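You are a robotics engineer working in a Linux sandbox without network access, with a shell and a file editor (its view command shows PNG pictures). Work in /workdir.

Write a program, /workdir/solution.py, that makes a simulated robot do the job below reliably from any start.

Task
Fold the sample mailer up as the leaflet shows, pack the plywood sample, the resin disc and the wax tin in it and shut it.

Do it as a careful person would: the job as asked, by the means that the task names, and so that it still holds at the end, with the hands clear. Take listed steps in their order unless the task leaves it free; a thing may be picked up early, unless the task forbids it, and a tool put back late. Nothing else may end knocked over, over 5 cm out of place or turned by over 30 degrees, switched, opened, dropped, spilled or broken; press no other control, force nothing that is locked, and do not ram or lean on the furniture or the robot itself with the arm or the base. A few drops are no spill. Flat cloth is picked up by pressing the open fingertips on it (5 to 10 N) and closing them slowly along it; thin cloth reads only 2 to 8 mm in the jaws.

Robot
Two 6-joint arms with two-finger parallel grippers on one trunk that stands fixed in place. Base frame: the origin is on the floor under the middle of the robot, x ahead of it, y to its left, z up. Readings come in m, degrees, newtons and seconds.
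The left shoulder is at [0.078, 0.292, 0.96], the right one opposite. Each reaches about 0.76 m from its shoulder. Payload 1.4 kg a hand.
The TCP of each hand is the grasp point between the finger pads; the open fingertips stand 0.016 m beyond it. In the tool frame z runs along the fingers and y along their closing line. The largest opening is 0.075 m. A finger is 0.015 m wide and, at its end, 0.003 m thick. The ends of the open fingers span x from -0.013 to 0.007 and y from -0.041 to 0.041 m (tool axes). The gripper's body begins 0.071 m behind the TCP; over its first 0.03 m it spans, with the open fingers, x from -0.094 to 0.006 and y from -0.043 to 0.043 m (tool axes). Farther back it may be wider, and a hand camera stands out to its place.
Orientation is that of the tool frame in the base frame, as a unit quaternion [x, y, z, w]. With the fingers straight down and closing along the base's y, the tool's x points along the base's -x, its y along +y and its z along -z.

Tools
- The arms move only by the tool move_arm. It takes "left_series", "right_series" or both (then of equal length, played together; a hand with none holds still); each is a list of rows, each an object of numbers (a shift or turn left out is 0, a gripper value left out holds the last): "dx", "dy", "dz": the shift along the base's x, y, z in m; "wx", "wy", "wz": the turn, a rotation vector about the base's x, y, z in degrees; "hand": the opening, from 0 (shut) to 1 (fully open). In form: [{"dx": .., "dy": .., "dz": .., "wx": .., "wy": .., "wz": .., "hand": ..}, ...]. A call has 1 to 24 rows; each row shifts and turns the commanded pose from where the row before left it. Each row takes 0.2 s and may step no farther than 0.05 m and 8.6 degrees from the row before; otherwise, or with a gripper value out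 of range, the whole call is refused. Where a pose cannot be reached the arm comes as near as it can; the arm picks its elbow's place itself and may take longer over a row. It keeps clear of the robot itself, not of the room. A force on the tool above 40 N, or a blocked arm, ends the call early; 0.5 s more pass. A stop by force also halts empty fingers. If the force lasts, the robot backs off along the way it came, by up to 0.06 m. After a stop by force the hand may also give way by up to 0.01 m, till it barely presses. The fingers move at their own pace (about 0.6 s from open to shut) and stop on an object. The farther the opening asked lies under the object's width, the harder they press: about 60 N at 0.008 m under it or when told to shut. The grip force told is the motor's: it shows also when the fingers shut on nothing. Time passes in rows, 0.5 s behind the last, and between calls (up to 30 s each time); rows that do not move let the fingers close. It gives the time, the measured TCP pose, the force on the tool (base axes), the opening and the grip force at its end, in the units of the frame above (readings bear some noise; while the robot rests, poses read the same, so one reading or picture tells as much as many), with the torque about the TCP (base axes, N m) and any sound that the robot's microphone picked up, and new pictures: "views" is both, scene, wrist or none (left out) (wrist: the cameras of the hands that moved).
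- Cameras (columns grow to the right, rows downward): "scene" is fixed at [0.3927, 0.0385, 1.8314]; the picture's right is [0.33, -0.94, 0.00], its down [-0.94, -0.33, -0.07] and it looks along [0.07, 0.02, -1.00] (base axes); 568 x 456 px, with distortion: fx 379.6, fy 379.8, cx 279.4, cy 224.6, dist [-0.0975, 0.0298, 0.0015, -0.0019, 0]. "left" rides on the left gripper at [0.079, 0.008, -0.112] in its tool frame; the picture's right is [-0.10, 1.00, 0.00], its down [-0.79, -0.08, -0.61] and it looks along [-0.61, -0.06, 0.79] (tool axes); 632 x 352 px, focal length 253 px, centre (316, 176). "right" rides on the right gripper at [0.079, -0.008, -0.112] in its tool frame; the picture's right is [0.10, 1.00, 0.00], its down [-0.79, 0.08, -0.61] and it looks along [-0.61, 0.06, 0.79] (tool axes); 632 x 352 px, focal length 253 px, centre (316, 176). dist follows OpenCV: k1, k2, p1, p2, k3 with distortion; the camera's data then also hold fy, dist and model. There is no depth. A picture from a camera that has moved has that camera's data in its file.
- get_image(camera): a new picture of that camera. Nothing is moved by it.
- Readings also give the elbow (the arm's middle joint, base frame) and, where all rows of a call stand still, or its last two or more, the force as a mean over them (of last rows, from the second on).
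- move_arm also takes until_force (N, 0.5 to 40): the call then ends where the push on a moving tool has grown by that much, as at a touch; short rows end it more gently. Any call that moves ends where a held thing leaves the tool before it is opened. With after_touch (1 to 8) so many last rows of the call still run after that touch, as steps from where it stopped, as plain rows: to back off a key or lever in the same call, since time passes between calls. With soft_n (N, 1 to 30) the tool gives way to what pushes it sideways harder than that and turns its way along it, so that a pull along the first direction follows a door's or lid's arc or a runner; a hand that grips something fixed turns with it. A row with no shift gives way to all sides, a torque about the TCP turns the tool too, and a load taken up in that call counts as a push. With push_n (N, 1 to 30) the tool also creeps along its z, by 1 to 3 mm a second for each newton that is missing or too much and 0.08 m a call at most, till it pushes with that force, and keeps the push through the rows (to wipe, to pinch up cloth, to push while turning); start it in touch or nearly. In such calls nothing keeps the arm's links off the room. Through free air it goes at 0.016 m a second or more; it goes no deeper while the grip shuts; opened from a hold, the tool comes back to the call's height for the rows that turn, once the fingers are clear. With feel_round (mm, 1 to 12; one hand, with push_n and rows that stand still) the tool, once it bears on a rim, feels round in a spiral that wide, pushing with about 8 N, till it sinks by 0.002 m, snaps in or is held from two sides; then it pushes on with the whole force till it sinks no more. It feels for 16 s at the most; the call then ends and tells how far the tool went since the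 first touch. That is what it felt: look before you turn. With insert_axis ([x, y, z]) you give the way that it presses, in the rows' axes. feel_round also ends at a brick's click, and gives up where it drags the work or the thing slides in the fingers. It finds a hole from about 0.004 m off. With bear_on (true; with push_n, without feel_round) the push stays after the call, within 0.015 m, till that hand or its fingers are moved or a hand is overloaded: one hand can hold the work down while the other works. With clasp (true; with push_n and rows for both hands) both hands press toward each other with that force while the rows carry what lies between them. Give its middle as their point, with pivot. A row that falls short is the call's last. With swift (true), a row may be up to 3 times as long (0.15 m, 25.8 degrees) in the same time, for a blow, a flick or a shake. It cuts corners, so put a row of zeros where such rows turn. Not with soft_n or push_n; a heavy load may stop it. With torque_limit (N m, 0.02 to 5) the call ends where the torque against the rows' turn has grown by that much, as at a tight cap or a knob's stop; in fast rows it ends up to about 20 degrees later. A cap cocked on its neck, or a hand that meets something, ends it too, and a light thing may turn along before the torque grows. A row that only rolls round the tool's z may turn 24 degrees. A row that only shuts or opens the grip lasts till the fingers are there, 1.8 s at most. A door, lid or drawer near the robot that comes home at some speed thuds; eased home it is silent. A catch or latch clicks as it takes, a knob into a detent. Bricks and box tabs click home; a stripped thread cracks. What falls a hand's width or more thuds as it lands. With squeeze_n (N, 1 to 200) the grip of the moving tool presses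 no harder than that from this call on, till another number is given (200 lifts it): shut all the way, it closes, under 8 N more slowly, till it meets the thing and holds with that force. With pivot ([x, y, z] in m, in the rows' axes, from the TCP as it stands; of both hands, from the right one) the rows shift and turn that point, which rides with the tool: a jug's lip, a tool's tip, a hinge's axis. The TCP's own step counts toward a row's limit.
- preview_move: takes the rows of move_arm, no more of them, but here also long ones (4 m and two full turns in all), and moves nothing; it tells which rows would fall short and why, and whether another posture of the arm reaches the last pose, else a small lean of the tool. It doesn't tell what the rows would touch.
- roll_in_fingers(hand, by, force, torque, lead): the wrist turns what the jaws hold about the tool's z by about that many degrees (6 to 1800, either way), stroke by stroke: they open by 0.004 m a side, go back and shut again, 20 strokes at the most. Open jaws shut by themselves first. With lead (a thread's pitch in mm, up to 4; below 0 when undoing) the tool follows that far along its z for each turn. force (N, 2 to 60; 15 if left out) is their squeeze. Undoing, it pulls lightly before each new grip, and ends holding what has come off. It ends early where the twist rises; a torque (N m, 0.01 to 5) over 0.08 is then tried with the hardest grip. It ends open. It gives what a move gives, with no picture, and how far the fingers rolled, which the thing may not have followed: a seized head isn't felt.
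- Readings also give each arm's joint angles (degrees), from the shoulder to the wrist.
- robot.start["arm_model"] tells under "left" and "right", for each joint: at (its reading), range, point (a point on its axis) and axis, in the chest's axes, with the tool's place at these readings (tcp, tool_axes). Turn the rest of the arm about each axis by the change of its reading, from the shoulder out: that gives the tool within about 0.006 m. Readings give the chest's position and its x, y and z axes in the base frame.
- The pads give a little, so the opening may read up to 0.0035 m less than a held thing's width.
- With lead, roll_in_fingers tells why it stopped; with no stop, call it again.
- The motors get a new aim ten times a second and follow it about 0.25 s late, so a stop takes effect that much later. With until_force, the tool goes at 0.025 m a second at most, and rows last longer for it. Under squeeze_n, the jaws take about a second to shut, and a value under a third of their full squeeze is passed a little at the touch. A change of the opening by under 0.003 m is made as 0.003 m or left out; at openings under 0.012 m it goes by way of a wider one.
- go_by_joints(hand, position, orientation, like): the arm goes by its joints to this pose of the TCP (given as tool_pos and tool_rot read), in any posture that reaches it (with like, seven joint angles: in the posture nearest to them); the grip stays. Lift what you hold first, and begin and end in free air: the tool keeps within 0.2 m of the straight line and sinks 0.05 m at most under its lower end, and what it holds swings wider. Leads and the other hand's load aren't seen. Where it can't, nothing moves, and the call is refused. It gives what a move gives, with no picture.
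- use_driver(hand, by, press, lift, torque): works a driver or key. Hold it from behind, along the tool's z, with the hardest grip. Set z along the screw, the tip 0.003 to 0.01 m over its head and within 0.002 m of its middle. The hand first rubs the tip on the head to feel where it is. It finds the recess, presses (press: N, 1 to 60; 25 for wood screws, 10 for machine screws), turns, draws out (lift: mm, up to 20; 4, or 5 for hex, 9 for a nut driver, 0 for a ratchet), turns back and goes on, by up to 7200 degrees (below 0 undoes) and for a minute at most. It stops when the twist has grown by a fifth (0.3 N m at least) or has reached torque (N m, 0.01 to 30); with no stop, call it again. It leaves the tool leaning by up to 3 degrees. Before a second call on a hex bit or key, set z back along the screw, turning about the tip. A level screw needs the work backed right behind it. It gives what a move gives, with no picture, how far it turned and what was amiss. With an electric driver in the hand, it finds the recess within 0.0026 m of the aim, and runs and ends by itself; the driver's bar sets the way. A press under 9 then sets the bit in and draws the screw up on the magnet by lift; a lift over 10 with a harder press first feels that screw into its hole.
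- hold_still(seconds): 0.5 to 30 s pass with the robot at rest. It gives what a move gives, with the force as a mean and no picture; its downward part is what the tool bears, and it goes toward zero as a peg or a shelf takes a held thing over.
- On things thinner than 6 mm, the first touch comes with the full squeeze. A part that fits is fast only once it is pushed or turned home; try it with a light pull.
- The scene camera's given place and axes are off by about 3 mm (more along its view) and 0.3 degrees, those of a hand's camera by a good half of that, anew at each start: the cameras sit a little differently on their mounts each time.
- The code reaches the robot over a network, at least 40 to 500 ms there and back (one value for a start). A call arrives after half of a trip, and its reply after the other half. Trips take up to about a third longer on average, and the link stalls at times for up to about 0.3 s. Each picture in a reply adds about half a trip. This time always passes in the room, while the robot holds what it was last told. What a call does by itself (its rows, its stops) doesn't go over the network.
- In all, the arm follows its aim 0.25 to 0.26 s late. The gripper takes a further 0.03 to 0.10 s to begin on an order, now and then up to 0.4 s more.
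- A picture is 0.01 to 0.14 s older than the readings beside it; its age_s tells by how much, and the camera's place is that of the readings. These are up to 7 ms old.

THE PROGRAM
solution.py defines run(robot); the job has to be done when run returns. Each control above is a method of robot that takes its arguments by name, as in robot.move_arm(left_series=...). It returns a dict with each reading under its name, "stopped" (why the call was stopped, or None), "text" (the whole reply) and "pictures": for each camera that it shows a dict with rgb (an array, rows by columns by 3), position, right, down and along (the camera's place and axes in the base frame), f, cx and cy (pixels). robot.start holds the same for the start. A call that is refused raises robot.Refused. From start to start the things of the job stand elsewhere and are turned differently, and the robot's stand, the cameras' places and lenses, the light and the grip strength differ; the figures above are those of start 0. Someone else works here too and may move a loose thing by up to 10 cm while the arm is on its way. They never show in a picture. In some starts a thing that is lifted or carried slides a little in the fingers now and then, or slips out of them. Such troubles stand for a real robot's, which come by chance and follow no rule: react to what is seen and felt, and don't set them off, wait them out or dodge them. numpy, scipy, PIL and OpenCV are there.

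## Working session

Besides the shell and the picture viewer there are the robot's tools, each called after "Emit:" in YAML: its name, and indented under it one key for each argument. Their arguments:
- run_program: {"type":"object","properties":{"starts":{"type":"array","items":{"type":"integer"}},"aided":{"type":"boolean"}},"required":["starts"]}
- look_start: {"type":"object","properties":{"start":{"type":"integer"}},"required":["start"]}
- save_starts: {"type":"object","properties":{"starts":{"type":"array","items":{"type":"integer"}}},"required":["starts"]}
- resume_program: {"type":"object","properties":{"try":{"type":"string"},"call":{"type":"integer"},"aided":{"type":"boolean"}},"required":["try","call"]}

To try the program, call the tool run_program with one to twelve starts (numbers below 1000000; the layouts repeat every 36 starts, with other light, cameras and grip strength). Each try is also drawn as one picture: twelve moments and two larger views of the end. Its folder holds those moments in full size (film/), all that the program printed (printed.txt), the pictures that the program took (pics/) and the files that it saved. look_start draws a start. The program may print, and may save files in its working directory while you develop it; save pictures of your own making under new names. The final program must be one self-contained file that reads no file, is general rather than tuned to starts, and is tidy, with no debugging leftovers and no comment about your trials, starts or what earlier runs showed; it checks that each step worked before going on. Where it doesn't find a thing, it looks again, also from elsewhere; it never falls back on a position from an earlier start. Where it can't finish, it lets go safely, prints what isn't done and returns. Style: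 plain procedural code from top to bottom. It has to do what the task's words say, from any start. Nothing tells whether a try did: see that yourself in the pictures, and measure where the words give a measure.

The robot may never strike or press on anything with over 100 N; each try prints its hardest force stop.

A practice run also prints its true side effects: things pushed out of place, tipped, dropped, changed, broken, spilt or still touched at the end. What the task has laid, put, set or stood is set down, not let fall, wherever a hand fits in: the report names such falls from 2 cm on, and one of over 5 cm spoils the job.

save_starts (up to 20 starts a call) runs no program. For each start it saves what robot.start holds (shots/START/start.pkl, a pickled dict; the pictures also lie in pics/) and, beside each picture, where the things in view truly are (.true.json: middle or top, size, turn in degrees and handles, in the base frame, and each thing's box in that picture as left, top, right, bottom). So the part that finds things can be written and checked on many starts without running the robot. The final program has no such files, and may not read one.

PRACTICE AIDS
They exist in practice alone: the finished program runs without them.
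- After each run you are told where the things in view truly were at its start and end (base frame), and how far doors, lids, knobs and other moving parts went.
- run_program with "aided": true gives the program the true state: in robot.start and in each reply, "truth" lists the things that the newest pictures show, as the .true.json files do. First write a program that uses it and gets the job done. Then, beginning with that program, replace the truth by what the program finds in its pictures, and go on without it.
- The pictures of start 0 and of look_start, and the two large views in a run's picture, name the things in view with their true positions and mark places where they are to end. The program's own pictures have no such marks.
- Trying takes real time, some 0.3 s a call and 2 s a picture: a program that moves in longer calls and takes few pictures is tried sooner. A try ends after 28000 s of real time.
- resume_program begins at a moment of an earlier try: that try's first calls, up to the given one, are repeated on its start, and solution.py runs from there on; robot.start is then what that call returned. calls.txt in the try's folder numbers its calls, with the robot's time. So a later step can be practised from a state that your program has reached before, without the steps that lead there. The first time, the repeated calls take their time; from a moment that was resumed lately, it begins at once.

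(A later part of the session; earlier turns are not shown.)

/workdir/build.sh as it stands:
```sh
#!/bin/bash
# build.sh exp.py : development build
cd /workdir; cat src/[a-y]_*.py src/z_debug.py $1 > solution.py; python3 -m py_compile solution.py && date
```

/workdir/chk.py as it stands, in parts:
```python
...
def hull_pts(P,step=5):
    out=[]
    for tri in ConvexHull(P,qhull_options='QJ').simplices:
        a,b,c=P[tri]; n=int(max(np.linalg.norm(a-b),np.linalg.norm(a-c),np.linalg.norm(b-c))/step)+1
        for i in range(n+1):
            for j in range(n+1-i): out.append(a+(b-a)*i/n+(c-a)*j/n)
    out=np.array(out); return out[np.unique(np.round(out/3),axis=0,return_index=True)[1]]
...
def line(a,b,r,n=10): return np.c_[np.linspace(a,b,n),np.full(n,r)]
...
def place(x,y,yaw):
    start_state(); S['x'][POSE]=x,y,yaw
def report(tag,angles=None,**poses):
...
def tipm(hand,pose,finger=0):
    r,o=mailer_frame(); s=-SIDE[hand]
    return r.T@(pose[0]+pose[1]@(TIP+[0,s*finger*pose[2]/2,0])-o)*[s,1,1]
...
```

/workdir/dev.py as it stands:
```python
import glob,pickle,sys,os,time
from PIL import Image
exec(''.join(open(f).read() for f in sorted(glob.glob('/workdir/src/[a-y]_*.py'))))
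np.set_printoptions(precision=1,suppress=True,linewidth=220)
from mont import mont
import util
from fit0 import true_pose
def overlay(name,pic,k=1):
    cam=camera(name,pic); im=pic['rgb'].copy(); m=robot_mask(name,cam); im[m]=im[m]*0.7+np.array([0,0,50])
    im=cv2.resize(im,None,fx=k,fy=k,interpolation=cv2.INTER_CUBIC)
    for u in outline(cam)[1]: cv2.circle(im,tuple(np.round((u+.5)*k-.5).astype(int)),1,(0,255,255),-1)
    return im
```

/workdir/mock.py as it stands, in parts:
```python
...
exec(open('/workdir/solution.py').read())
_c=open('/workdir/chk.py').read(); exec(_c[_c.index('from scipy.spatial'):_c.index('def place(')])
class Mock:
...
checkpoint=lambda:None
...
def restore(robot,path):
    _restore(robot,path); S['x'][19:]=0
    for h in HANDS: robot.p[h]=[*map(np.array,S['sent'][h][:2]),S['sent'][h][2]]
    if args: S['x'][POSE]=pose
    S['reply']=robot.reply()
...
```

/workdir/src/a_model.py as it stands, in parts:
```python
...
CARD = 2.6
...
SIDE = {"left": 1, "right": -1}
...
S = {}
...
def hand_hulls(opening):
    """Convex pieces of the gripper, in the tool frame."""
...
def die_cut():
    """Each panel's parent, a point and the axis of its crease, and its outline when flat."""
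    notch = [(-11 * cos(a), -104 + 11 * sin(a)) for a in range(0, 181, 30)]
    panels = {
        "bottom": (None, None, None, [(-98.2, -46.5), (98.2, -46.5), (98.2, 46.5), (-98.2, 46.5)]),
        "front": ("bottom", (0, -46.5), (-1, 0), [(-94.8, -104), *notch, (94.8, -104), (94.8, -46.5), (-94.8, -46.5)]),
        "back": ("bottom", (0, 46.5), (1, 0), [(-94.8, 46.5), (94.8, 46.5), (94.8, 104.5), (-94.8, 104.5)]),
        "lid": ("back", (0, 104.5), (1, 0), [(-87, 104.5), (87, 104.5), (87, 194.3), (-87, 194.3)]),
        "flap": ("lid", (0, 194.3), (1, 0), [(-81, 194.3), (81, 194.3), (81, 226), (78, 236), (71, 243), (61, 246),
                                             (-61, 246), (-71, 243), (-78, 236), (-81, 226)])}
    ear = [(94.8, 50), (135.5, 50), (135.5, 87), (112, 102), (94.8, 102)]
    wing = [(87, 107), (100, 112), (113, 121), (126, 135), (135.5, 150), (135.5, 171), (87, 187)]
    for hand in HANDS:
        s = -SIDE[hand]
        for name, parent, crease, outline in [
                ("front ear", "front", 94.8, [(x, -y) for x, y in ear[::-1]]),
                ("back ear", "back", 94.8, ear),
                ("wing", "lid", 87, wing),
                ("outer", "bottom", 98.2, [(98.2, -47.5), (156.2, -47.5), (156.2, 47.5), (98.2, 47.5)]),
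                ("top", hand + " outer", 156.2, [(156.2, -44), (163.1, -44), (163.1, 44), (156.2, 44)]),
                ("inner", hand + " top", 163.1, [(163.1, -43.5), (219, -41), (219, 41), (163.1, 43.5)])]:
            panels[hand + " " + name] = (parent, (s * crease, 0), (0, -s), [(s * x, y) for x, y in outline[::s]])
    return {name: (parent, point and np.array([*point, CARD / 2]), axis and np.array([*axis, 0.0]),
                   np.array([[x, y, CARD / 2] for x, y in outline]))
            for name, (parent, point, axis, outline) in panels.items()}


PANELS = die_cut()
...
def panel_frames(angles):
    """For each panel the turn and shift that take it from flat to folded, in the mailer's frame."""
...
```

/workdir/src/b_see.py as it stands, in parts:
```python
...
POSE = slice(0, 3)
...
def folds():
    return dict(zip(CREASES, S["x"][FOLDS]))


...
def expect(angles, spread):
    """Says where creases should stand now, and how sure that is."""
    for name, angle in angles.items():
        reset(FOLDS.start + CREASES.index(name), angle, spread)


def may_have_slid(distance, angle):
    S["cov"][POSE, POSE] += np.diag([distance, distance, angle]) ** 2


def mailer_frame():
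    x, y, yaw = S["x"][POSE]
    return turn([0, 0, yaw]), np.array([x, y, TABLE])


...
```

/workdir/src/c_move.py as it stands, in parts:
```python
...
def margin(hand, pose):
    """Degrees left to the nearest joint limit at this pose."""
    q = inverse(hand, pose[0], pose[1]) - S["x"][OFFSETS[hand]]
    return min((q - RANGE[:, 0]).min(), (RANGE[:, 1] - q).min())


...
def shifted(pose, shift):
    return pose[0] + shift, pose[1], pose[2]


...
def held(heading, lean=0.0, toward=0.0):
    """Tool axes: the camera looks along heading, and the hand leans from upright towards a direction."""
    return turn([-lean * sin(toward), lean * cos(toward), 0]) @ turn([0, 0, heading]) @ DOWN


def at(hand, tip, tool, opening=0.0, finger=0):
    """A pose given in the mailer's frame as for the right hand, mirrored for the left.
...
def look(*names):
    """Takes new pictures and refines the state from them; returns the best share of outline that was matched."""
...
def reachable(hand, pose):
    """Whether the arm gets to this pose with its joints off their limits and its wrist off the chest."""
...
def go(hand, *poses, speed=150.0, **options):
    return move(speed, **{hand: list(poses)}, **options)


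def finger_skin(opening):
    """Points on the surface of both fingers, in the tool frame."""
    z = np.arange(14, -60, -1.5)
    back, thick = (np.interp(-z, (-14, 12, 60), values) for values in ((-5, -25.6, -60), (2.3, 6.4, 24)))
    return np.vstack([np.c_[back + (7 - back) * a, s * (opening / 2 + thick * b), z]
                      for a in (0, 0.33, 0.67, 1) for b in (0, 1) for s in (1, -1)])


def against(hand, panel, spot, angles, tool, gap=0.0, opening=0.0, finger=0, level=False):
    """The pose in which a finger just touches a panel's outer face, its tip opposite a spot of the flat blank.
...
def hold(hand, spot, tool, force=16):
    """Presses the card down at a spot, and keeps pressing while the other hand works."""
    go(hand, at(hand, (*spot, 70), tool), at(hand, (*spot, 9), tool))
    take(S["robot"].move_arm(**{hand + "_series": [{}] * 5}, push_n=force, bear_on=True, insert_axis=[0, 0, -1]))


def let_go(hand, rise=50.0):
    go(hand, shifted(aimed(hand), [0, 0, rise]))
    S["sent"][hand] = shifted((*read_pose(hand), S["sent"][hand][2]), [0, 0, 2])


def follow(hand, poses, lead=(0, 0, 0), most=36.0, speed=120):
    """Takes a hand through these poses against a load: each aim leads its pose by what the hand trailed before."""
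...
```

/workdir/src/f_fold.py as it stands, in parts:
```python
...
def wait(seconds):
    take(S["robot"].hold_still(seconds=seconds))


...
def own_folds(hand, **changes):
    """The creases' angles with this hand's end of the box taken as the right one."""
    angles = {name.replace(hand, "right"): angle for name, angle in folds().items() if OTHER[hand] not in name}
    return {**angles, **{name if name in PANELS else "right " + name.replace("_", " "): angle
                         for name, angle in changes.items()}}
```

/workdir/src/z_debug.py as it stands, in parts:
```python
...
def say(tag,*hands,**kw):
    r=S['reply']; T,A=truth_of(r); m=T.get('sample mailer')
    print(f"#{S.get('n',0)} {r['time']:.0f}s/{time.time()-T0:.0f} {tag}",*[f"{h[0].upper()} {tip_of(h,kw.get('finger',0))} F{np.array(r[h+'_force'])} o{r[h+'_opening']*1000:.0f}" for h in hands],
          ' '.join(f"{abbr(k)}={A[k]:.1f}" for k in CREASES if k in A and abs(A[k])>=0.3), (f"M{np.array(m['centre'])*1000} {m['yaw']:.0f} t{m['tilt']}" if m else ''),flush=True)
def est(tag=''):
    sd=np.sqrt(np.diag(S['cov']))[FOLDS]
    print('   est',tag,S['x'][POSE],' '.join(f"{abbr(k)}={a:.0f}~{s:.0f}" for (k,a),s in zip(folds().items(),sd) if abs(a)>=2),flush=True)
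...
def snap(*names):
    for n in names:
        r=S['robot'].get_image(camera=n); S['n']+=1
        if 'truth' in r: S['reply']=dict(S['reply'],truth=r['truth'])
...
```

View /workdir/runs/035_start15/film.png

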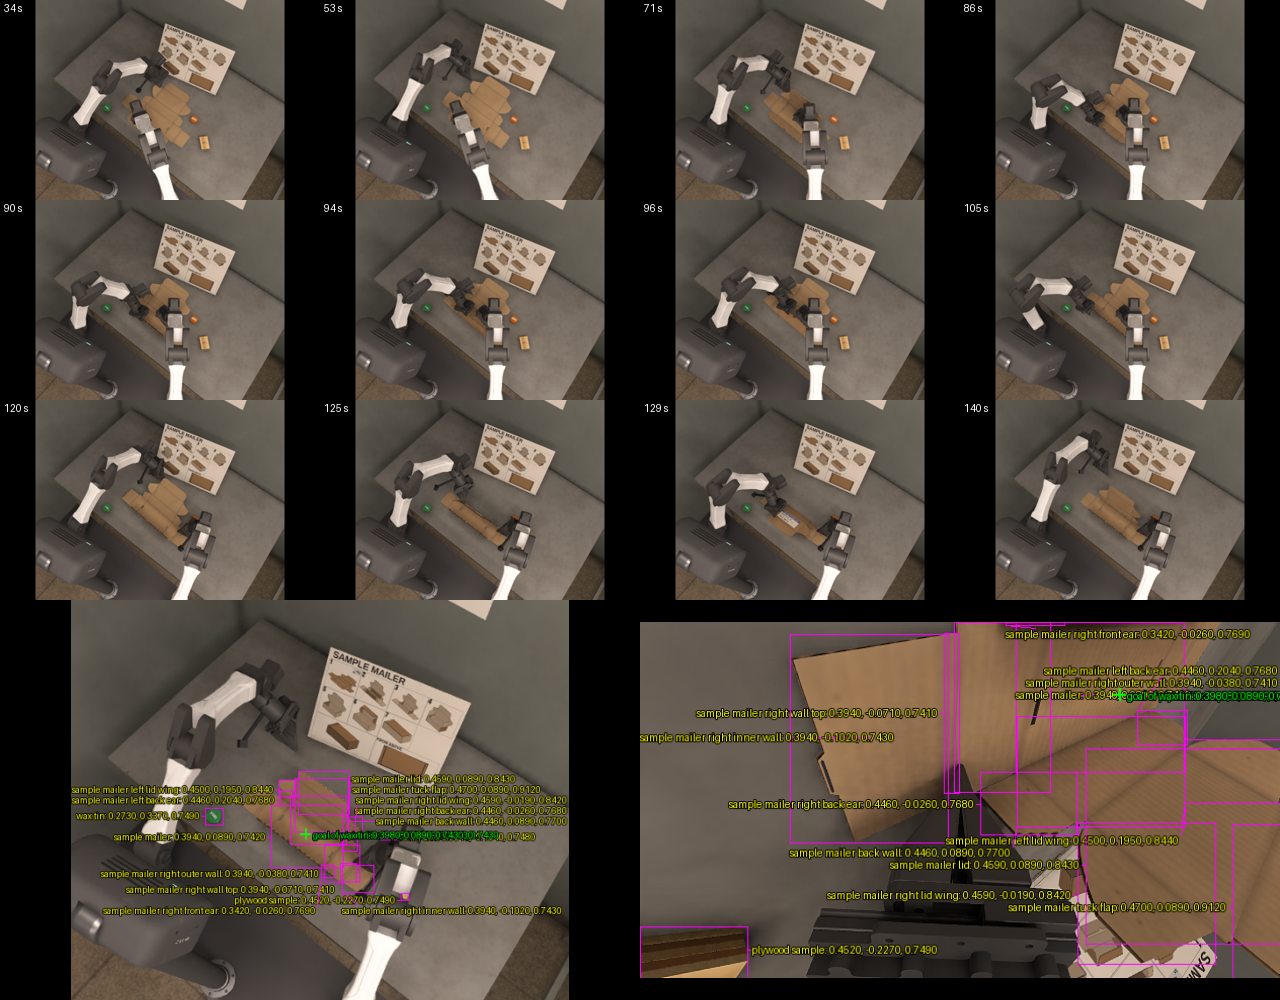

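```bash
cd /workdir && cat > k4.py <<'EOF'
exec(open('/workdir/chk.py').read())
for pose in ((400,0,-90),(325,0,-90),(394,89,-90)):
    place(*pose); print('==',pose)
    base={'front':80,'back':79,'right wing':28,'left wing':28}
    H=at('left',(40,-5,3),held(180,30,0))
    for name,sy,sched in (('front ear',-1,([0,90,155],[180,180,180],[36,38,36],[-25,0,20])),('back ear',1,([0,45,90,155],[90,90,90,90],[48,40,34,36],[5,-10,-35,-60]))):
        for t in (0,30,60,90,120,155):
            A=dict(base,**{'right '+name:t}); 
            if name=='back ear': A['right front ear']=90
            tool=held(*[np.interp(t,sched[0],v) for v in sched[1:]])
            P=against('right','right '+name,(122,sy*62),A,tool)
            report(f'{name} {t} {tipm("right",P)}',A,right=P,left=H)
EOF
python3 k4.py
```

```text
== (400, 0, -90)
front ear 0 [122.  -54.9  15.6]: R m29(j3) {'right front ear/finger': 0} L m63(j5) {'bottom/finger': -1} hands 91 body-body
front ear 30 [123.4 -44.5  17.4]: R m35(j3) {'right front ear/finger': 1} L m63(j5) {'bottom/finger': -1} hands 97 body-body
front ear 60 [117.2 -31.   19.8]: R m44(j3) {'right front ear/finger': 0} L m63(j5) {'bottom/finger': -1} hands 94 body-body
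front ear 90 [101.  -22.4  21.3]: R m53(j5) {'right front ear/finger': 0} L m63(j5) {'bottom/finger': -1} hands 82 body-body
front ear 120 [ 86.5 -23.   21.2]: R m52(j5) {'right front ear/finger': 0} L m63(j5) {'bottom/finger': -1} hands 62 body-body
front ear 155 [ 72.  -33.9  19.3]: R m52(j5) {'right front ear/finger': 0, 'right wing/body': 9} L m63(j5) {'bottom/finger': -1} hands 38 body-body
back ear 0 [122.   58.6  14.7]: R m40(j5) {'right back ear/finger': 1} L m63(j5) {'bottom/finger': -1} hands 158 body-body
back ear 30 [122.1  42.5  17.9]: R m47(j5) {'right back ear/finger': 1} L m63(j5) {'bottom/finger': -1} hands 147 body-body
back ear 60 [113.8  29.4  20.4]: R m56(j5) {'right back ear/finger': 1, 'right wing/body': 1} L m63(j5) {'bottom/finger': -1} hands 127 body-body
back ear 90 [98.6 22.8 21.7]: R m56(j3) {'right back ear/finger': 0, 'right wing/finger': -1, 'right wing/body': -1, 'right wing/motor': 9} L m63(j5) {'bottom/finger': -1} hands 98 body-body
back ear 120 [85.4 23.9 21.5]: R m52(j3) {'lid/body': 3, 'flap/body': 6, 'right back ear/finger': 0, 'right wing/finger': -1, 'right wing/body': -1, 'right wing/motor': 9} L m63(j5) {'bottom/finger': -1} hands 79 body-body
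back ear 155 [72.6 33.  19.7]: R m52(j3) {'lid/body': 3, 'flap/body': 5, 'right back ear/finger': 0, 'right wing/finger': -1, 'right wing/body': -1} L m63(j5) {'bottom/finger': -1} hands 58 body-body
== (325, 0, -90)
front ear 0 [122.  -54.9  15.6]: R m14(j3) chest44wrist {'right front ear/finger': 0} L m50(j3) {'bottom/finger': -1} hands 91 body-body
front ear 30 [123.4 -44.5  17.4]: R m18(j3) {'right front ear/finger': 1} L m50(j3) {'bottom/finger': -1} hands 97 body-body
front ear 60 [117.2 -31.   19.8]: R m26(j3) {'right front ear/finger': 0} L m50(j3) {'bottom/finger': -1} hands 94 body-body
front ear 90 [101.  -22.4  21.3]: R m34(j3) {'right front ear/finger': 0} L m50(j3) {'bottom/finger': -1} hands 82 body-body
front ear 120 [ 86.5 -23.   21.2]: R m42(j3) {'right front ear/finger': 0} L m50(j3) {'bottom/finger': -1} hands 62 body-body
front ear 155 [ 72.  -33.9  19.3]: R m49(j3) {'right front ear/finger': 0, 'right wing/body': 9} L m50(j3) {'bottom/finger': -1} hands 38 body-body
back ear 0 [122.   58.6  14.7]: R m40(j5) {'right back ear/finger': 1} L m50(j3) {'bottom/finger': -1} hands 158 body-body
back ear 30 [122.1  42.5  17.9]: R m47(j5) {'right back ear/finger': 1} L m50(j3) {'bottom/finger': -1} hands 147 body-body
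back ear 60 [113.8  29.4  20.4]: R m43(j3) {'right back ear/finger': 1, 'right wing/body': 1} L m50(j3) {'bottom/finger': -1} hands 127 body-body
back ear 90 [98.6 22.8 21.7]: R m37(j3) {'right back ear/finger': 0, 'right wing/finger': -1, 'right wing/body': -1, 'right wing/motor': 9} L m50(j3) {'bottom/finger': -1} hands 98 body-body
back ear 120 [85.4 23.9 21.5]: R m34(j3) {'lid/body': 3, 'flap/body': 6, 'right back ear/finger': 0, 'right wing/finger': -1, 'right wing/body': -1, 'right wing/motor': 9} L m50(j3) {'bottom/finger': -1} hands 79 body-body
back ear 155 [72.6 33.  19.7]: R m36(j3) {'lid/body': 3, 'flap/body': 5, 'right back ear/finger': 0, 'right wing/finger': -1, 'right wing/body': -1} L m50(j3) {'bottom/finger': -1} hands 58 body-body
== (394, 89, -90)
front ear 0 [122.  -54.9  15.6]: R m40(j3) {'right front ear/finger': 0} L m51(j6) {'bottom/finger': -1} hands 91 body-body
front ear 30 [123.4 -44.5  17.4]: R m44(j3) {'right front ear/finger': 1} L m51(j6) {'bottom/finger': -1} hands 97 body-body
front ear 60 [117.2 -31.   19.8]: R m51(j3) {'right front ear/finger': 0} L m51(j6) {'bottom/finger': -1} hands 94 body-body
front ear 90 [101.  -22.4  21.3]: R m57(j5) {'right front ear/finger': 0} L m51(j6) {'bottom/finger': -1} hands 82 body-body
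front ear 120 [ 86.5 -23.   21.2]: R m55(j5) {'right front ear/finger': 0} L m51(j6) {'bottom/finger': -1} hands 62 body-body
front ear 155 [ 72.  -33.9  19.3]: R m54(j5) {'right front ear/finger': 0, 'right wing/body': 9} L m51(j6) {'bottom/finger': -1} hands 38 body-body
back ear 0 [122.   58.6  14.7]: R m41(j5) {'right back ear/finger': 1} L m51(j6) {'bottom/finger': -1} hands 158 body-body
back ear 30 [122.1  42.5  17.9]: R m50(j5) {'right back ear/finger': 1} L m51(j6) {'bottom/finger': -1} hands 147 body-body
back ear 60 [113.8  29.4  20.4]: R m61(j5) {'right back ear/finger': 1, 'right wing/body': 1} L m51(j6) {'bottom/finger': -1} hands 127 body-body
back ear 90 [98.6 22.8 21.7]: R m64(j3) {'right back ear/finger': 0, 'right wing/finger': -1, 'right wing/body': -1, 'right wing/motor': 9} L m51(j6) {'bottom/finger': -1} hands 98 body-body
back ear 120 [85.4 23.9 21.5]: R m62(j3) {'lid/body': 3, 'flap/body': 6, 'right back ear/finger': 0, 'right wing/finger': -1, 'right wing/body': -1, 'right wing/motor': 9} L m51(j6) {'bottom/finger': -1} hands 79 body-body
back ear 155 [72.6 33.  19.7]: R m65(j3) {'lid/body': 3, 'flap/body': 5, 'right back ear/finger': 0, 'right wing/finger': -1, 'right wing/body': -1} L m51(j6) {'bottom/finger': -1} hands 58 body-body
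```

```bash
cd /workdir && cat > opt.py <<'EOF'
# search of tool orientations: best(posefn, angles, ignore)
exec(open('/workdir/chk.py').read())
def sparse(op,_c={}):
    op=round(op/5)*5
    if op not in _c:
        H=hand_hulls(op); f=np.vstack([hull_pts(h,7) for h in H[1:]]); b=hull_pts(H[0],13)
        _c[op]=np.vstack([np.c_[f,np.zeros(len(f))],np.c_[b,np.zeros(len(b))],line(np.array([-44,0,-125.]),np.array([-44,0,-166.]),38,3),line(np.array([0,0,-130.]),np.array([85,-8,-120.]),16,6)])
    return _c[op]
def gaps(pose,angles,ignore=()):
    r,o=mailer_frame(); P=sparse(pose[2]); W=((pose[0]+P[:,:3]@pose[1].T)-o)@r; out={}
    for n,(a,b) in panel_frames(angles).items():
        if n in ignore: continue
        poly=PANELS[n][3][:,:2]
        if n=='front': poly=poly[[0,-3,-2,-1]]
        e=np.roll(poly,-1,0)-poly; nn=np.c_[e[:,1],-e[:,0]]/np.linalg.norm(e,axis=1)[:,None]
        l=(W-b)@a; d2=((l[:,None,:2]-poly)*nn).sum(2).max(1); dz=abs(l[:,2]-CARD/2)-CARD/2
        out[n]=(np.hypot(np.maximum(d2,0),np.maximum(dz,0))-P[:,3]).min()
    return out
def contact(pose,angles,panel):
    """flat coordinates of the nearest finger point on the panel"""
    r,o=mailer_frame(); W=((pose[0]+finger_skin(pose[2])@pose[1].T)-o)@r; a,b=panel_frames(angles)[panel]; l=(W-b)@a
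    poly=cv2.convexHull(PANELS[panel][3][:,:2].astype(np.float32))[:,0]; e=np.roll(poly,-1,0)-poly; nn=np.c_[e[:,1],-e[:,0]]/np.linalg.norm(e,axis=1)[:,None]
    d2=((l[:,None,:2]-poly)*nn).sum(2).max(1); dz=abs(l[:,2]-CARD/2)-CARD/2
    return l[np.hypot(np.maximum(d2,0),np.maximum(dz,0)).argmin(),:2]
def margins(posefn,tool,places=((400,0,-90),(325,0,-90))):
    m=99
    for p in places:
        S['x'][POSE]=p; P=posefn(tool); m=min(m,margin('right',P)); 
        if not reachable('right',P): m=min(m,0)
    return m
EOF
cat > k4.py <<'EOF'
exec(open('/workdir/opt.py').read())
place(400,0,-90)
base={'front':80,'back':79,'right wing':28,'left wing':28}
for t in (0,45,90,120,155):
    A=dict(base,**{'right back ear':t}); res=[]
    for h in (20,45,70,135,160,180,200):
      for lean in (25,35,45,55):
        for to in range(-100,41,20):
            tool=held(h,lean,to); fn=lambda T:against('right','right back ear',(122,62),A,T)
            S['x'][POSE]=400,0,-90; P=fn(tool); g=gaps(P,A,('right back ear',)); c=contact(P,A,'right back ear'); k=min(g,key=g.get)
            if g[k]>6:
                m=margins(fn,tool)
                if m>12: res.append((min(g[k],14)-0.15*(c[1]-62)-0.05*lean,h,lean,to,round(g[k]),k,round(m),c.round()))
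    print('ear',t)
    for h in (20,45,70,135,160,180,200):
        r=sorted([x for x in res if x[1]==h],key=lambda x:-x[0])[:2]
        if r: print('  ',[x[1:] for x in r])
EOF
time python3 k4.py
```

```text
ear 0
   [(20, 35, 40, 12, 'right outer', 14, array([118.,  65.])), (20, 45, -40, 20, 'right inner', 30, array([135.,  76.]))]
   [(45, 45, -20, 17, 'right outer', 45, array([135.,  72.])), (45, 55, -20, 14, 'right inner', 39, array([134.,  68.]))]
   [(70, 25, 40, 14, 'right outer', 15, array([122.,  62.])), (70, 45, 20, 14, 'right outer', 23, array([123.,  62.]))]
   [(135, 45, 0, 13, 'right outer', 44, array([135.,  73.])), (135, 55, 0, 12, 'right outer', 34, array([135.,  68.]))]
   [(160, 55, 20, 11, 'right outer', 20, array([126.,  59.])), (160, 55, 0, 11, 'right outer', 34, array([135.,  65.]))]
   [(180, 55, 20, 10, 'right outer', 24, array([119.,  67.])), (180, 55, 0, 10, 'right wing', 34, array([134.,  88.]))]
   [(200, 55, 0, 12, 'right wing', 22, array([129.,  90.]))]
ear 45
   [(20, 25, 20, 14, 'right outer', 37, array([122.,  64.])), (20, 25, 0, 14, 'right outer', 35, array([122.,  63.]))]
   [(45, 25, 40, 14, 'right outer', 25, array([120.,  64.])), (45, 25, 20, 13, 'right wing', 40, array([125.,  63.]))]
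   [(70, 45, -20, 15, 'right outer', 39, array([123.,  63.])), (70, 35, 20, 13, 'right outer', 35, array([123.,  64.]))]
   [(135, 55, 20, 14, 'right outer', 24, array([128.,  61.])), (135, 55, 0, 10, 'right wing', 34, array([127.,  59.]))]
   [(160, 55, 20, 8, 'right wing', 27, array([119.,  67.])), (160, 55, -40, 11, 'right outer', 17, array([133.,  87.]))]
   [(180, 55, -20, 11, 'right outer', 24, array([134.,  84.])), (180, 55, -40, 10, 'right outer', 15, array([135.,  80.]))]
   [(200, 55, -20, 11, 'right outer', 21, array([135.,  75.])), (200, 55, 0, 12, 'right wing', 23, array([135.,  81.]))]
ear 90
   [(20, 35, -60, 17, 'right outer', 21, array([123.,  64.])), (20, 35, -80, 13, 'right front ear', 18, array([122.,  63.]))]
   [(45, 45, -60, 17, 'right outer', 17, array([125.,  62.])), (45, 45, -40, 17, 'right outer', 22, array([125.,  63.]))]
   [(70, 55, -60, 15, 'right outer', 13, array([126.,  60.])), (70, 55, -40, 16, 'right outer', 19, array([127.,  61.]))]
   [(135, 55, -40, 14, 'right wing', 17, array([122.,  67.])), (135, 35, -80, 16, 'right outer', 35, array([130.,  89.]))]
   [(160, 55, -40, 13, 'right front ear', 15, array([124.,  66.])), (160, 35, -60, 16, 'right outer', 30, array([135.,  82.]))]
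   [(180, 55, -20, 14, 'right wing', 21, array([126.,  65.])), (180, 45, -40, 15, 'right outer', 20, array([135.,  73.]))]
   [(200, 55, -20, 15, 'right outer', 18, array([124.,  67.])), (200, 25, -80, 17, 'front', 38, array([135.,  77.]))]
ear 120
   [(20, 35, -60, 12, 'right front ear', 19, array([126.,  64.])), (20, 45, -40, 12, 'right front ear', 21, array([126.,  65.]))]
   [(45, 35, -100, 15, 'right wing', 35, array([126.,  60.])), (45, 55, -40, 16, 'bottom', 19, array([128.,  64.]))]
   [(70, 45, -80, 15, 'bottom', 26, array([127.,  58.])), (70, 55, -60, 13, 'right front ear', 15, array([128.,  60.]))]
   [(135, 45, -60, 13, 'front', 25, array([124.,  66.])), (135, 35, -80, 16, 'bottom', 39, array([135.,  84.]))]
   [(160, 25, -100, 19, 'lid', 54, array([134.,  87.])), (160, 45, -40, 12, 'right front ear', 24, array([122.,  67.]))]
   [(180, 25, -100, 16, 'front', 53, array([135.,  76.])), (180, 25, -80, 18, 'bottom', 46, array([135.,  78.]))]
   [(200, 35, -40, 15, 'right wing', 29, array([126.,  65.])), (200, 25, -80, 17, 'front', 44, array([134.,  70.]))]
ear 155
   [(45, 35, -100, 9, 'right wing', 35, array([118.,  66.])), (45, 55, -40, 9, 'right wing', 23, array([117.,  64.]))]
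   [(70, 45, -100, 11, 'back', 42, array([121.,  67.])), (70, 45, -80, 10, 'right wing', 29, array([120.,  67.]))]
   [(135, 45, -60, 11, 'front', 29, array([122.,  67.])), (135, 35, -80, 8, 'flap', 45, array([123.,  66.]))]
   [(160, 35, -60, 13, 'back', 38, array([125.,  66.])), (160, 35, -80, 8, 'front', 45, array([125.,  65.]))]
   [(180, 25, -100, 13, 'back', 60, array([127.,  63.])), (180, 25, -80, 13, 'back', 52, array([127.,  64.]))]
   [(200, 25, -80, 10, 'back', 48, array([128.,  63.])), (200, 25, -60, 10, 'back', 44, array([128.,  63.]))]
real	0m14.661s
user	0m13.975s
sys	0m0.418s
```

```bash
cd /workdir && cat > k4.py <<'EOF'
exec(open('/workdir/opt.py').read())
place(400,0,-90)
base={'front':80,'back':79,'right wing':28,'left wing':28}
for t in (0,45,90,120,155):
    A=dict(base,**{'right front ear':t}); res=[]
    for h in (20,45,70,100,135,160,180,200):
      for lean in (15,25,35,45):
        for to in range(-100,81,20):
            tool=held(h,lean,to); fn=lambda T:against('right','right front ear',(122,-62),A,T)
            S['x'][POSE]=400,0,-90; P=fn(tool); g=gaps(P,A,('right front ear',)); c=contact(P,A,'right front ear'); k=min(g,key=g.get)
            if g[k]>6:
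                m=margins(fn,tool)
                if m>12: res.append((min(g[k],14)-0.15*(-c[1]-62)-0.05*lean,h,lean,to,round(g[k]),k[6:],round(m),*map(int,c.round())))
    print('ear',t)
    for h in (20,45,70,100,135,160,180,200):
        r=sorted([x for x in res if x[1]==h],key=lambda x:-x[0])[:2]
        if r: print('  ',[x[1:] for x in r])
sched=([0,45,90,120,155],[45,45,45,48,55],[46,42,43,42,42],[-15,-18,-55,-80,-92])
for w in (0,30):
  for t in range(0,156,22):
    A=dict(base,**{'right back ear':t,'right wing':w}); tool=held(*[np.interp(t,sched[0],v) for v in sched[1:]]); fn=lambda T:against('right','right back ear',(122,62),A,T)
    S['x'][POSE]=400,0,-90; P=fn(tool); g=gaps(P,A,('right back ear',)); k=min(g,key=g.get); print(w,t,k,round(g[k]),contact(P,A,'right back ear'),round(margins(fn,tool)))
EOF
time python3 k4.py
```

```text
ear 0
   [(20, 25, -40, 13, 'outer', 14, 134, -67), (20, 15, -60, 15, 'outer', 16, 135, -82)]
   [(45, 35, 0, 15, 'outer', 28, 135, -65), (45, 25, -20, 15, 'outer', 22, 135, -69)]
   [(70, 35, 20, 18, 'outer', 40, 135, -69), (70, 45, 0, 16, 'outer', 29, 135, -69)]
   [(100, 45, 0, 24, 'outer', 26, 134, -87), (100, 35, 20, 27, 'outer', 37, 127, -91)]
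   [(135, 45, 20, 25, '', 35, 134, -87), (135, 35, 0, 20, '', 26, 127, -91)]
   [(160, 45, 0, 23, 'outer', 22, 124, -93), (160, 45, 20, 23, '', 36, 123, -94)]
   [(180, 35, -40, 12, '', 12, 128, -60), (180, 45, 0, 15, 'outer', 21, 121, -95)]
   [(200, 35, -20, 12, 'outer', 13, 135, -75), (200, 45, 20, 18, 'outer', 23, 135, -85)]
ear 45
   [(20, 25, -80, 15, 'outer', 14, 118, -63), (20, 25, -60, 15, 'outer', 17, 118, -63)]
   [(45, 25, 0, 14, 'outer', 38, 128, -60), (45, 25, -20, 15, 'outer', 30, 128, -61)]
   [(70, 35, -40, 14, 'outer', 18, 127, -63), (70, 35, 0, 14, 'outer', 39, 135, -65)]
   [(100, 35, -20, 13, 'outer', 27, 135, -79), (100, 45, -20, 13, 'outer', 22, 134, -76)]
   [(135, 15, -40, 13, 'outer', 36, 119, -97), (135, 15, -60, 13, 'outer', 36, 115, -99)]
   [(160, 15, 60, 14, '', 42, 130, -90), (160, 15, 40, 14, 'outer', 48, 129, -90)]
   [(180, 45, -20, 13, 'outer', 13, 121, -66), (180, 25, 60, 14, 'outer', 34, 125, -93)]
   [(200, 45, 0, 13, 'outer', 24, 119, -66), (200, 25, 20, 13, 'outer', 33, 117, -97)]
ear 90
   [(20, 15, -60, 16, '', 17, 122, -63), (20, 15, -40, 17, 'outer', 20, 122, -63)]
   [(45, 25, -60, 17, 'outer', 26, 119, -63), (45, 25, -40, 17, 'outer', 28, 119, -64)]
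   [(70, 45, -40, 16, 'outer', 14, 117, -63), (70, 45, -20, 17, 'outer', 25, 117, -64)]
   [(100, 35, -40, 14, '', 25, 127, -65), (100, 45, -40, 15, 'outer', 16, 127, -65)]
   [(135, 45, -40, 15, 'outer', 15, 124, -66), (135, 15, -100, 15, '', 50, 134, -88)]
   [(160, 45, -20, 15, 'outer', 21, 122, -66), (160, 15, 0, 14, 'wing', 49, 129, -89)]
   [(180, 45, 0, 15, 'outer', 31, 125, -66), (180, 45, -20, 14, '', 17, 120, -66)]
   [(200, 45, 0, 15, 'outer', 27, 123, -66), (200, 15, 20, 13, 'wing', 38, 127, -91)]
ear 120
   [(20, 15, -20, 16, '', 19, 121, -64), (20, 25, -20, 16, '', 22, 121, -64)]
   [(45, 35, -20, 16, '', 28, 122, -65), (45, 45, -20, 15, '', 23, 122, -66)]
   [(70, 45, -40, 11, '', 15, 120, -63), (70, 45, -20, 11, 'wing', 25, 120, -64)]
   [(100, 25, -100, 14, '', 46, 113, -101), (100, 35, -40, 8, '', 26, 117, -61)]
   [(135, 15, -60, 12, '', 49, 132, -88), (135, 15, -40, 9, '', 49, 135, -76)]
   [(160, 45, -20, 14, '', 22, 124, -66), (160, 15, -100, 15, '', 54, 135, -84)]
   [(180, 45, 0, 15, '', 32, 123, -67), (180, 15, -20, 18, 'outer', 46, 128, -90)]
   [(200, 45, 0, 14, '', 28, 121, -66), (200, 15, 20, 17, 'wing', 40, 124, -93)]
ear 155
   [(20, 15, 0, 10, '', 18, 125, -64), (20, 25, 0, 9, '', 21, 124, -65)]
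   [(45, 35, 0, 10, 'wing', 38, 122, -64), (45, 45, 0, 7, 'inner', 36, 121, -65)]
   [(70, 15, -100, 7, '', 50, 129, -90), (70, 15, -80, 6, '', 46, 127, -92)]
   [(100, 15, -100, 11, 'wing', 55, 126, -92), (100, 25, -100, 9, '', 49, 125, -93)]
   [(135, 15, -100, 8, '', 58, 120, -97), (135, 15, -80, 8, '', 53, 117, -99)]
   [(160, 15, 40, 10, '', 41, 128, -63), (160, 15, 20, 10, '', 50, 128, -64)]
   [(180, 15, 80, 14, '', 28, 135, -74), (180, 25, 20, 12, '', 52, 126, -65)]
   [(200, 15, 40, 14, '', 43, 133, -88), (200, 35, 20, 11, 'wing', 36, 124, -66)]
0 0 right outer 16 [134.6  71.9] 45
0 22 right outer 11 [134.6  69.8] 44
0 44 right outer 13 [124.3  61.3] 40
0 66 right outer 16 [123.1  63.6] 27
0 88 right outer 17 [124.8  62.4] 19
0 110 right front ear 13 [126.3  60.9] 21
0 132 right front ear 6 [127.4  59.8] 28
0 154 back 10 [119.  67.] 35
30 0 right outer 16 [134.6  71.9] 45
30 22 right outer 11 [134.6  69.8] 44
30 44 right outer 13 [124.3  61.3] 40
30 66 right outer 16 [123.1  63.6] 27
30 88 right outer 17 [124.8  62.4] 19
30 110 right wing 12 [126.3  60.9] 21
30 132 right front ear 6 [127.4  59.8] 28
30 154 back 10 [119.  67.] 35
real	0m16.105s
user	0m16.022s
sys	0m0.275s
```

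```bash
cd /workdir && cat >> src/f_fold.py <<'EOF'


def ear_tool(name, angle):
    if name == "front ear":
        return held(45, 33, -10)
    return held(*[np.interp(angle, [0, 45, 90, 120, 155], values) for values in
                  ([45, 45, 45, 48, 55], [46, 42, 42, 42, 42], [-15, -18, -55, -80, -92])])


def fold_ear(hand, name):
    """Sweeps an ear round till it nearly lies on its wall, so that it springs back to square."""
    def pose(angle, gap=0.0):
        return against(hand, "right " + name, (122, -63 if name == "front ear" else 63),
                       own_folds(hand, **{name: angle}), ear_tool(name, angle), gap)

    r, _ = mailer_frame()
    outward = r @ [-SIDE[hand], 0, 0]
    start = folds()[hand + " " + name]
    go(hand, shifted(pose(start, 10), 50 * outward + [0, 0, 50]), pose(start, 10))
    say('before', hand)
    follow(hand, [pose(angle) for angle in (25, 50, 75, 100, 122, 142, 157, 160)])
    wait(3)
    say('held', hand)
    go(hand, *[pose(angle, 4) for angle in (135, 110, 85, 65)])
    go(hand, shifted(pose(65, 4), 50 * outward + [0, 0, 50]))
    expect({hand + " " + name: 92}, 8)
EOF
cat > exp.py <<'EOF'


def experiment(robot):
    restore(robot,'/workdir/runs/035_start15/state_105.pkl'); S['talk']=1
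    for a,b in (('right','left'),('left','right')):
        let_go('right',70); H=held(180,30,0)
        go(b,at(b,(200,20,110),held(45,35,-10))); go(a,at(a,(130,-10,100),held(120,30,0)))
        hold(a,(40,-5),H,25); may_have_slid(3,2); look(b); say('hold',a); est()
        for name in ('back ear','front ear'):
            fold_ear(b,name); may_have_slid(1,1); expect({k:folds()[k] for k in('front','back')},4); look(b); snap('scene'); say(name,b); est()
        checkpoint()
        S['talk']=0
EOF
./build.sh exp.py && python3 mock.py -p
```

```text
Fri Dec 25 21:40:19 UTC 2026
  WARN ['experiment:774', 'hold:606'] {'r bottom/finger': 2}
  WARN ['experiment:774', 'hold:607'] {'r bottom/finger': -1}
  WARN ['experiment:776', 'fold_ear:703'] {'l table body': 10}
  WARN ['fold_ear:705', 'follow:619'] {'l left back ear/finger': -1}
  WARN ['fold_ear:705', 'follow:619'] {'l left front ear/finger': -1}
  WARN ['fold_ear:705', 'follow:619'] {'l left front ear/finger': 3}
  WARN ['experiment:773'] {'r flap/body': -1}
  WARN ['experiment:774', 'hold:607'] {'l bottom/finger': -1}
  WARN ['experiment:776', 'fold_ear:703'] {'r table body': 8}
  WARN ['fold_ear:705', 'follow:619'] {'r right back ear/finger': -1}
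  WARN ['fold_ear:705', 'follow:619'] {'r right front ear/finger': -1}
  WARN ['fold_ear:705', 'follow:619'] {'r right front ear/finger': 3}
mock ok, sim time 87
```

```bash
cd /workdir && python3 - <<'EOF'
import re
s=open('src/f_fold.py').read()
s=s.replace("[46, 42, 42, 42, 42]","[43, 41, 42, 42, 42]").replace("(122, -63 if name == \"front ear\" else 63)","(122, -64 if name == \"front ear\" else 66)")
open('src/f_fold.py','w').write(s)
EOF
cat > exp.py <<'EOF'


def experiment(robot):
    restore(robot,'/workdir/runs/035_start15/state_105.pkl'); S['talk']=1
    H=held(180,30,0)
    for a,b in (('right','left'),('left','right')):
        let_go('right',70)
        if b=='right': go(b,at(b,(190,-30,110),H))
        go(b,at(b,(200,0,110),held(45,35,-10))); go(a,at(a,(190,-30,110),H))
        hold(a,(40,-5),H,25); may_have_slid(3,2); look(b); say('hold',a); est()
        for name in ('back ear','front ear'):
            fold_ear(b,name); may_have_slid(1,1); expect({k:folds()[k] for k in('front','back')},4); look(b); snap('scene'); say(name,b); est()
        checkpoint()
        S['talk']=0
EOF
./build.sh exp.py && python3 mock.py -p
```

```text
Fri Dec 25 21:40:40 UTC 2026
  WARN ['experiment:776', 'hold:606'] {'r bottom/finger': 2}
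  WARN ['experiment:776', 'hold:607'] {'r bottom/finger': -1}
  WARN ['fold_ear:705', 'follow:619'] {'l left back ear/finger': -1}
  WARN ['fold_ear:705', 'follow:619'] {'l left front ear/finger': -1}
  WARN ['fold_ear:705', 'follow:619'] {'l left front ear/finger': 3}
  WARN ['experiment:776', 'hold:607'] {'l bottom/finger': -1}
  WARN ['fold_ear:705', 'follow:619'] {'r right back ear/finger': -1}
  WARN ['fold_ear:705', 'follow:619'] {'r right front ear/finger': -1}
  WARN ['fold_ear:705', 'follow:619'] {'r right front ear/finger': 3}
mock ok, sim time 92
```

Emit:
resume_program:
  try: "035_start15"
  call: 105
  aided: true

```text
start 15: the program ran to its end; ended at 239 s after 85 calls; force stops 0; side effects: sample box is still touched; picture: runs/036_start15/film.png
truly, at the start (base frame, m): sample mailer middle [0.393, 0.075, 0.741], turned -89.0 degrees; plywood sample middle [0.452, -0.227, 0.749], turned -45.0 degrees; sample mailer inside top [0.397, 0.075, 0.743], turned -89.0 degrees; resin disc middle [0.531, -0.104, 0.748], turned 92.0 degrees; wax tin middle [0.273, 0.337, 0.749], turned 83.0 degrees; sample mailer right front ear middle [0.32, -0.041, 0.741], turned to -0.0 degrees (shut 90.0, open 0.0); sample mailer left front ear middle [0.318, 0.189, 0.741], turned to -0.0 degrees (shut 90.0, open 0.0); sample mailer left outer wall middle [0.392, 0.202, 0.741], turned to -0.0 degrees (shut 90.0, open 0.0); sample mailer right outer wall middle [0.394, -0.053, 0.741], turned to -0.0 degrees (shut 90.0, open 0.0); sample mailer right wall top middle [0.395, -0.085, 0.741], turned to -0.0 degrees (shut 90.0, open 0.0); sample mailer left wall top middle [0.392, 0.235, 0.741], turned to -0.0 degrees (shut 90.0, open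 0.0); sample mailer right inner wall middle [0.395, -0.116, 0.741], turned to -0.0 degrees (shut 90.0, open 0.0); sample mailer front wall middle [0.318, 0.074, 0.741], turned to 0.0 degrees (shut 90.0, open 0.0); sample mailer left inner wall middle [0.391, 0.266, 0.741], turned to -0.0 degrees (shut 90.0, open 0.0); sample mailer left back ear middle [0.466, 0.191, 0.741], turned to 0.0 degrees (shut 90.0, open 0.0); sample mailer back wall middle [0.469, 0.076, 0.741], turned to -0.0 degrees (shut 90.0, open 0.0)
truly, at the end (base frame, m): sample mailer middle [0.395, 0.09, 0.741], turned -90.0 degrees; plywood sample middle [0.452, -0.227, 0.749], turned -45.0 degrees; sample mailer inside top [0.399, 0.09, 0.743], turned -90.0 degrees; resin disc middle [0.531, -0.104, 0.748], turned 92.0 degrees; wax tin middle [0.273, 0.337, 0.749], turned 83.0 degrees; sample mailer left front ear middle [0.359, 0.185, 0.774], turned to 87.7 degrees (shut 90.0, open 0.0); sample mailer front wall middle [0.339, 0.089, 0.769], turned to 71.3 degrees (shut 90.0, open 0.0); sample mailer left back ear middle [0.434, 0.187, 0.775], turned to 83.1 degrees (shut 90.0, open 0.0); sample mailer left outer wall middle [0.395, 0.217, 0.742], turned to 0.1 degrees (shut 90.0, open 0.0); sample mailer back wall middle [0.453, 0.09, 0.768], turned to 66.1 degrees (shut 90.0, open 0.0); sample mailer right wall top middle [0.395, -0.07, 0.742], turned to 1.2 degrees (shut 90.0, open 0.0); sample mailer right inner wall middle [0.395, -0.102, 0.742], turned to -0.0 degrees (shut 90.0, open 0.0); sample mailer right front ear middle [0.359, -0.004, 0.774], turned to 92.7 degrees (shut 90.0, open 0.0); sample mailer right outer wall middle [0.395, -0.038, 0.742], turned to 0.1 degrees (shut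 90.0, open 0.0); sample mailer left wall top middle [0.395, 0.249, 0.742], turned to 0.0 degrees (shut 90.0, open 0.0); sample mailer right back ear middle [0.435, -0.006, 0.775], turned to 87.4 degrees (shut 90.0, open 0.0)
truly, parts that move: sample mailer right front ear turns from 90 (shut) to 0 (open) degrees: -0 at the start, -9 to 160.2 on the way, 92.7 at the end; sample mailer left front ear turns from 90 (shut) to 0 (open) degrees: -0 at the start, -9 to 151.3 on the way, 87.7 at the end; sample mailer left outer wall turns from 90 (shut) to 0 (open) degrees: -0 at the start, -0 to 0.3 on the way, 0.1 at the end; sample mailer right outer wall turns from 90 (shut) to 0 (open) degrees: -0 at the start, -0.2 to 3.1 on the way, 0.1 at the end; sample mailer right wall top turns from 90 (shut) to 0 (open) degrees: -0 at the start, -0 to 2.7 on the way, 1.2 at the end; sample mailer left wall top turns from 90 (shut) to 0 (open) degrees: -0 at the start, -0 to -0 on the way, 0 at the end; sample mailer right inner wall turns from 90 (shut) to 0 (open) degrees: -0 at the start, -0 to -0 on the way, -0 at the end; sample mailer front wall turns from 90 (shut) to 0 (open) degrees: 0 at the start, 0 to 139.1 on the way, 71.3 at the end
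.3] L [ 88.  -19.6  24.5] F[ 3.6  1.7 -2. ] o0 front=77.3 back=71.2 lid=0.5 LFE=110.8 LBE=83.1 LW=26.7 RFE=-0.8 RBE=-1.0 M[394.  90. 741.] -90 t0
#146 179s/232 miss [-3.4  1.2 -1.2] lead [-1.9 -1.4  1.3] L [ 76.7 -23.7  23.6] F[ 2.3  1.2 -2.3] o0 front=74.4 back=71.2 lid=0.5 LFE=131.5 LBE=83.1 LW=26.7 RFE=-0.8 RBE=-1.0 M[394.  90. 741.] -90 t0
#148 180s/237 miss [-0.7  1.5 -0.8] lead [-2.5 -0.2  0.7] L [ 71.2 -31.3  22.3] F[ 3.4  1.3 -1.9] o0 front=72.5 back=71.2 lid=0.5 LFE=148.7 LBE=83.1 LW=26.7 RFE=-0.8 RBE=-1.0 M[394.  90. 741.] -90 t0
#150 182s/242 miss [-0.9  0.3  0.1] lead [-3.3  0.1  0.7] L [ 71.5 -32.2  21.2] F[0.6 1.2 0.7] o0 front=72.5 back=71.2 lid=0.5 LFE=150.6 LBE=83.1 LW=26.7 RFE=-0.8 RBE=-1.0 M[394.  90. 741.] -90 t0
#151 186s/250 held L [ 71.3 -32.5  21.1] F[0.5 1.5 0.4] o0 front=72.5 back=71.2 lid=0.5 LFE=151.3 LBE=83.1 LW=26.7 RFE=-0.8 RBE=-1.0 M[395.  90. 741.] -90 t0
#155 188s/261 front ear L [164.2 -29.4  70.3] F[ 0.8 -0.2 -2.9] o0 front=72.5 back=71.2 LFE=87.7 LBE=83.1 LW=26.7 RFE=-0.8 RBE=-1.0 M[395.  91. 741.] -90 t0
   est  [392.9  92.4 -90.1] front=80~4 back=70~1 lid=2~1 LFE=92~8 LBE=93~8 LW=28~1
   checkpoint 155
#162 204s/289 hold L [36.7 -8.5  3.8] F[-1.8  6.2 26.2] o0 front=72.5 back=71.2 lid=0.5 LFE=87.7 LBE=83.1 LW=26.7 M[395.  91. 741.] -90 t0
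   est  [394.5  93.  -89.1] front=74~1 back=69~1 lid=2~1 LFE=92~8 LBE=93~8 LW=28~1
#163 207s/294 before R [122.9  81.    9.4] F[-3.2 -1.2  2.4] o0 front=72.5 back=71.2 LFE=87.7 LBE=83.1 RBE=-1.0 RT=1.2 M[395.  91. 741.] -90 t0
#172 219s/322 held R [70.8 41.3 23.3] F[-2.9 -1.1  1.5] o0 front=72.5 back=66.1 lid=0.5 LFE=87.7 LBE=83.1 RFE=-0.8 RBE=151.5 RT=1.2 M[395.  90. 741.] -90 t0
#176 222s/333 back ear R [169.9  34.8  77.4] F[ 3.2  0.4 -2.9] o0 front=72.5 back=66.1 LFE=87.7 LBE=83.1 RBE=87.4 RT=1.2 M[395.  90. 741.] -90 t0
   est  [394.6  93.7 -88.6] front=74~4 back=63~1 lid=2~1 LFE=92~8 LBE=93~8 LW=28~1 RBE=93~8
#177 225s/336 before R [123.4 -74.7  13. ] F[-0.2 -0.6  0.3] o0 front=72.5 back=66.1 LFE=87.7 LBE=83.1 RFE=-0.8 RBE=87.4 RT=1.2 M[395.  90. 741.] -90 t0
#186 236s/351 held R [ 71.7 -35.3  21.9] F[ 2.4  0.5 -1.3] o0 front=71.3 back=66.1 LFE=87.7 LBE=83.1 RFE=160.2 RBE=87.4 RT=1.2 M[395.  90. 741.] -90 t0
#190 239s/358 front ear R [163.8 -28.3  70.4] F[ 2.8  1.2 -1.2] o0 front=71.3 back=66.1 LFE=87.7 LBE=83.1 RFE=92.7 RBE=87.4 RT=1.2 M[395.  90. 741.] -90 t0
   est  [393.6  93.8 -88.6] front=74~1 back=62~1 lid=2~1 LFE=92~8 LBE=93~8 LW=28~1 RFE=94~8 RBE=94~8
   checkpoint 190
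```

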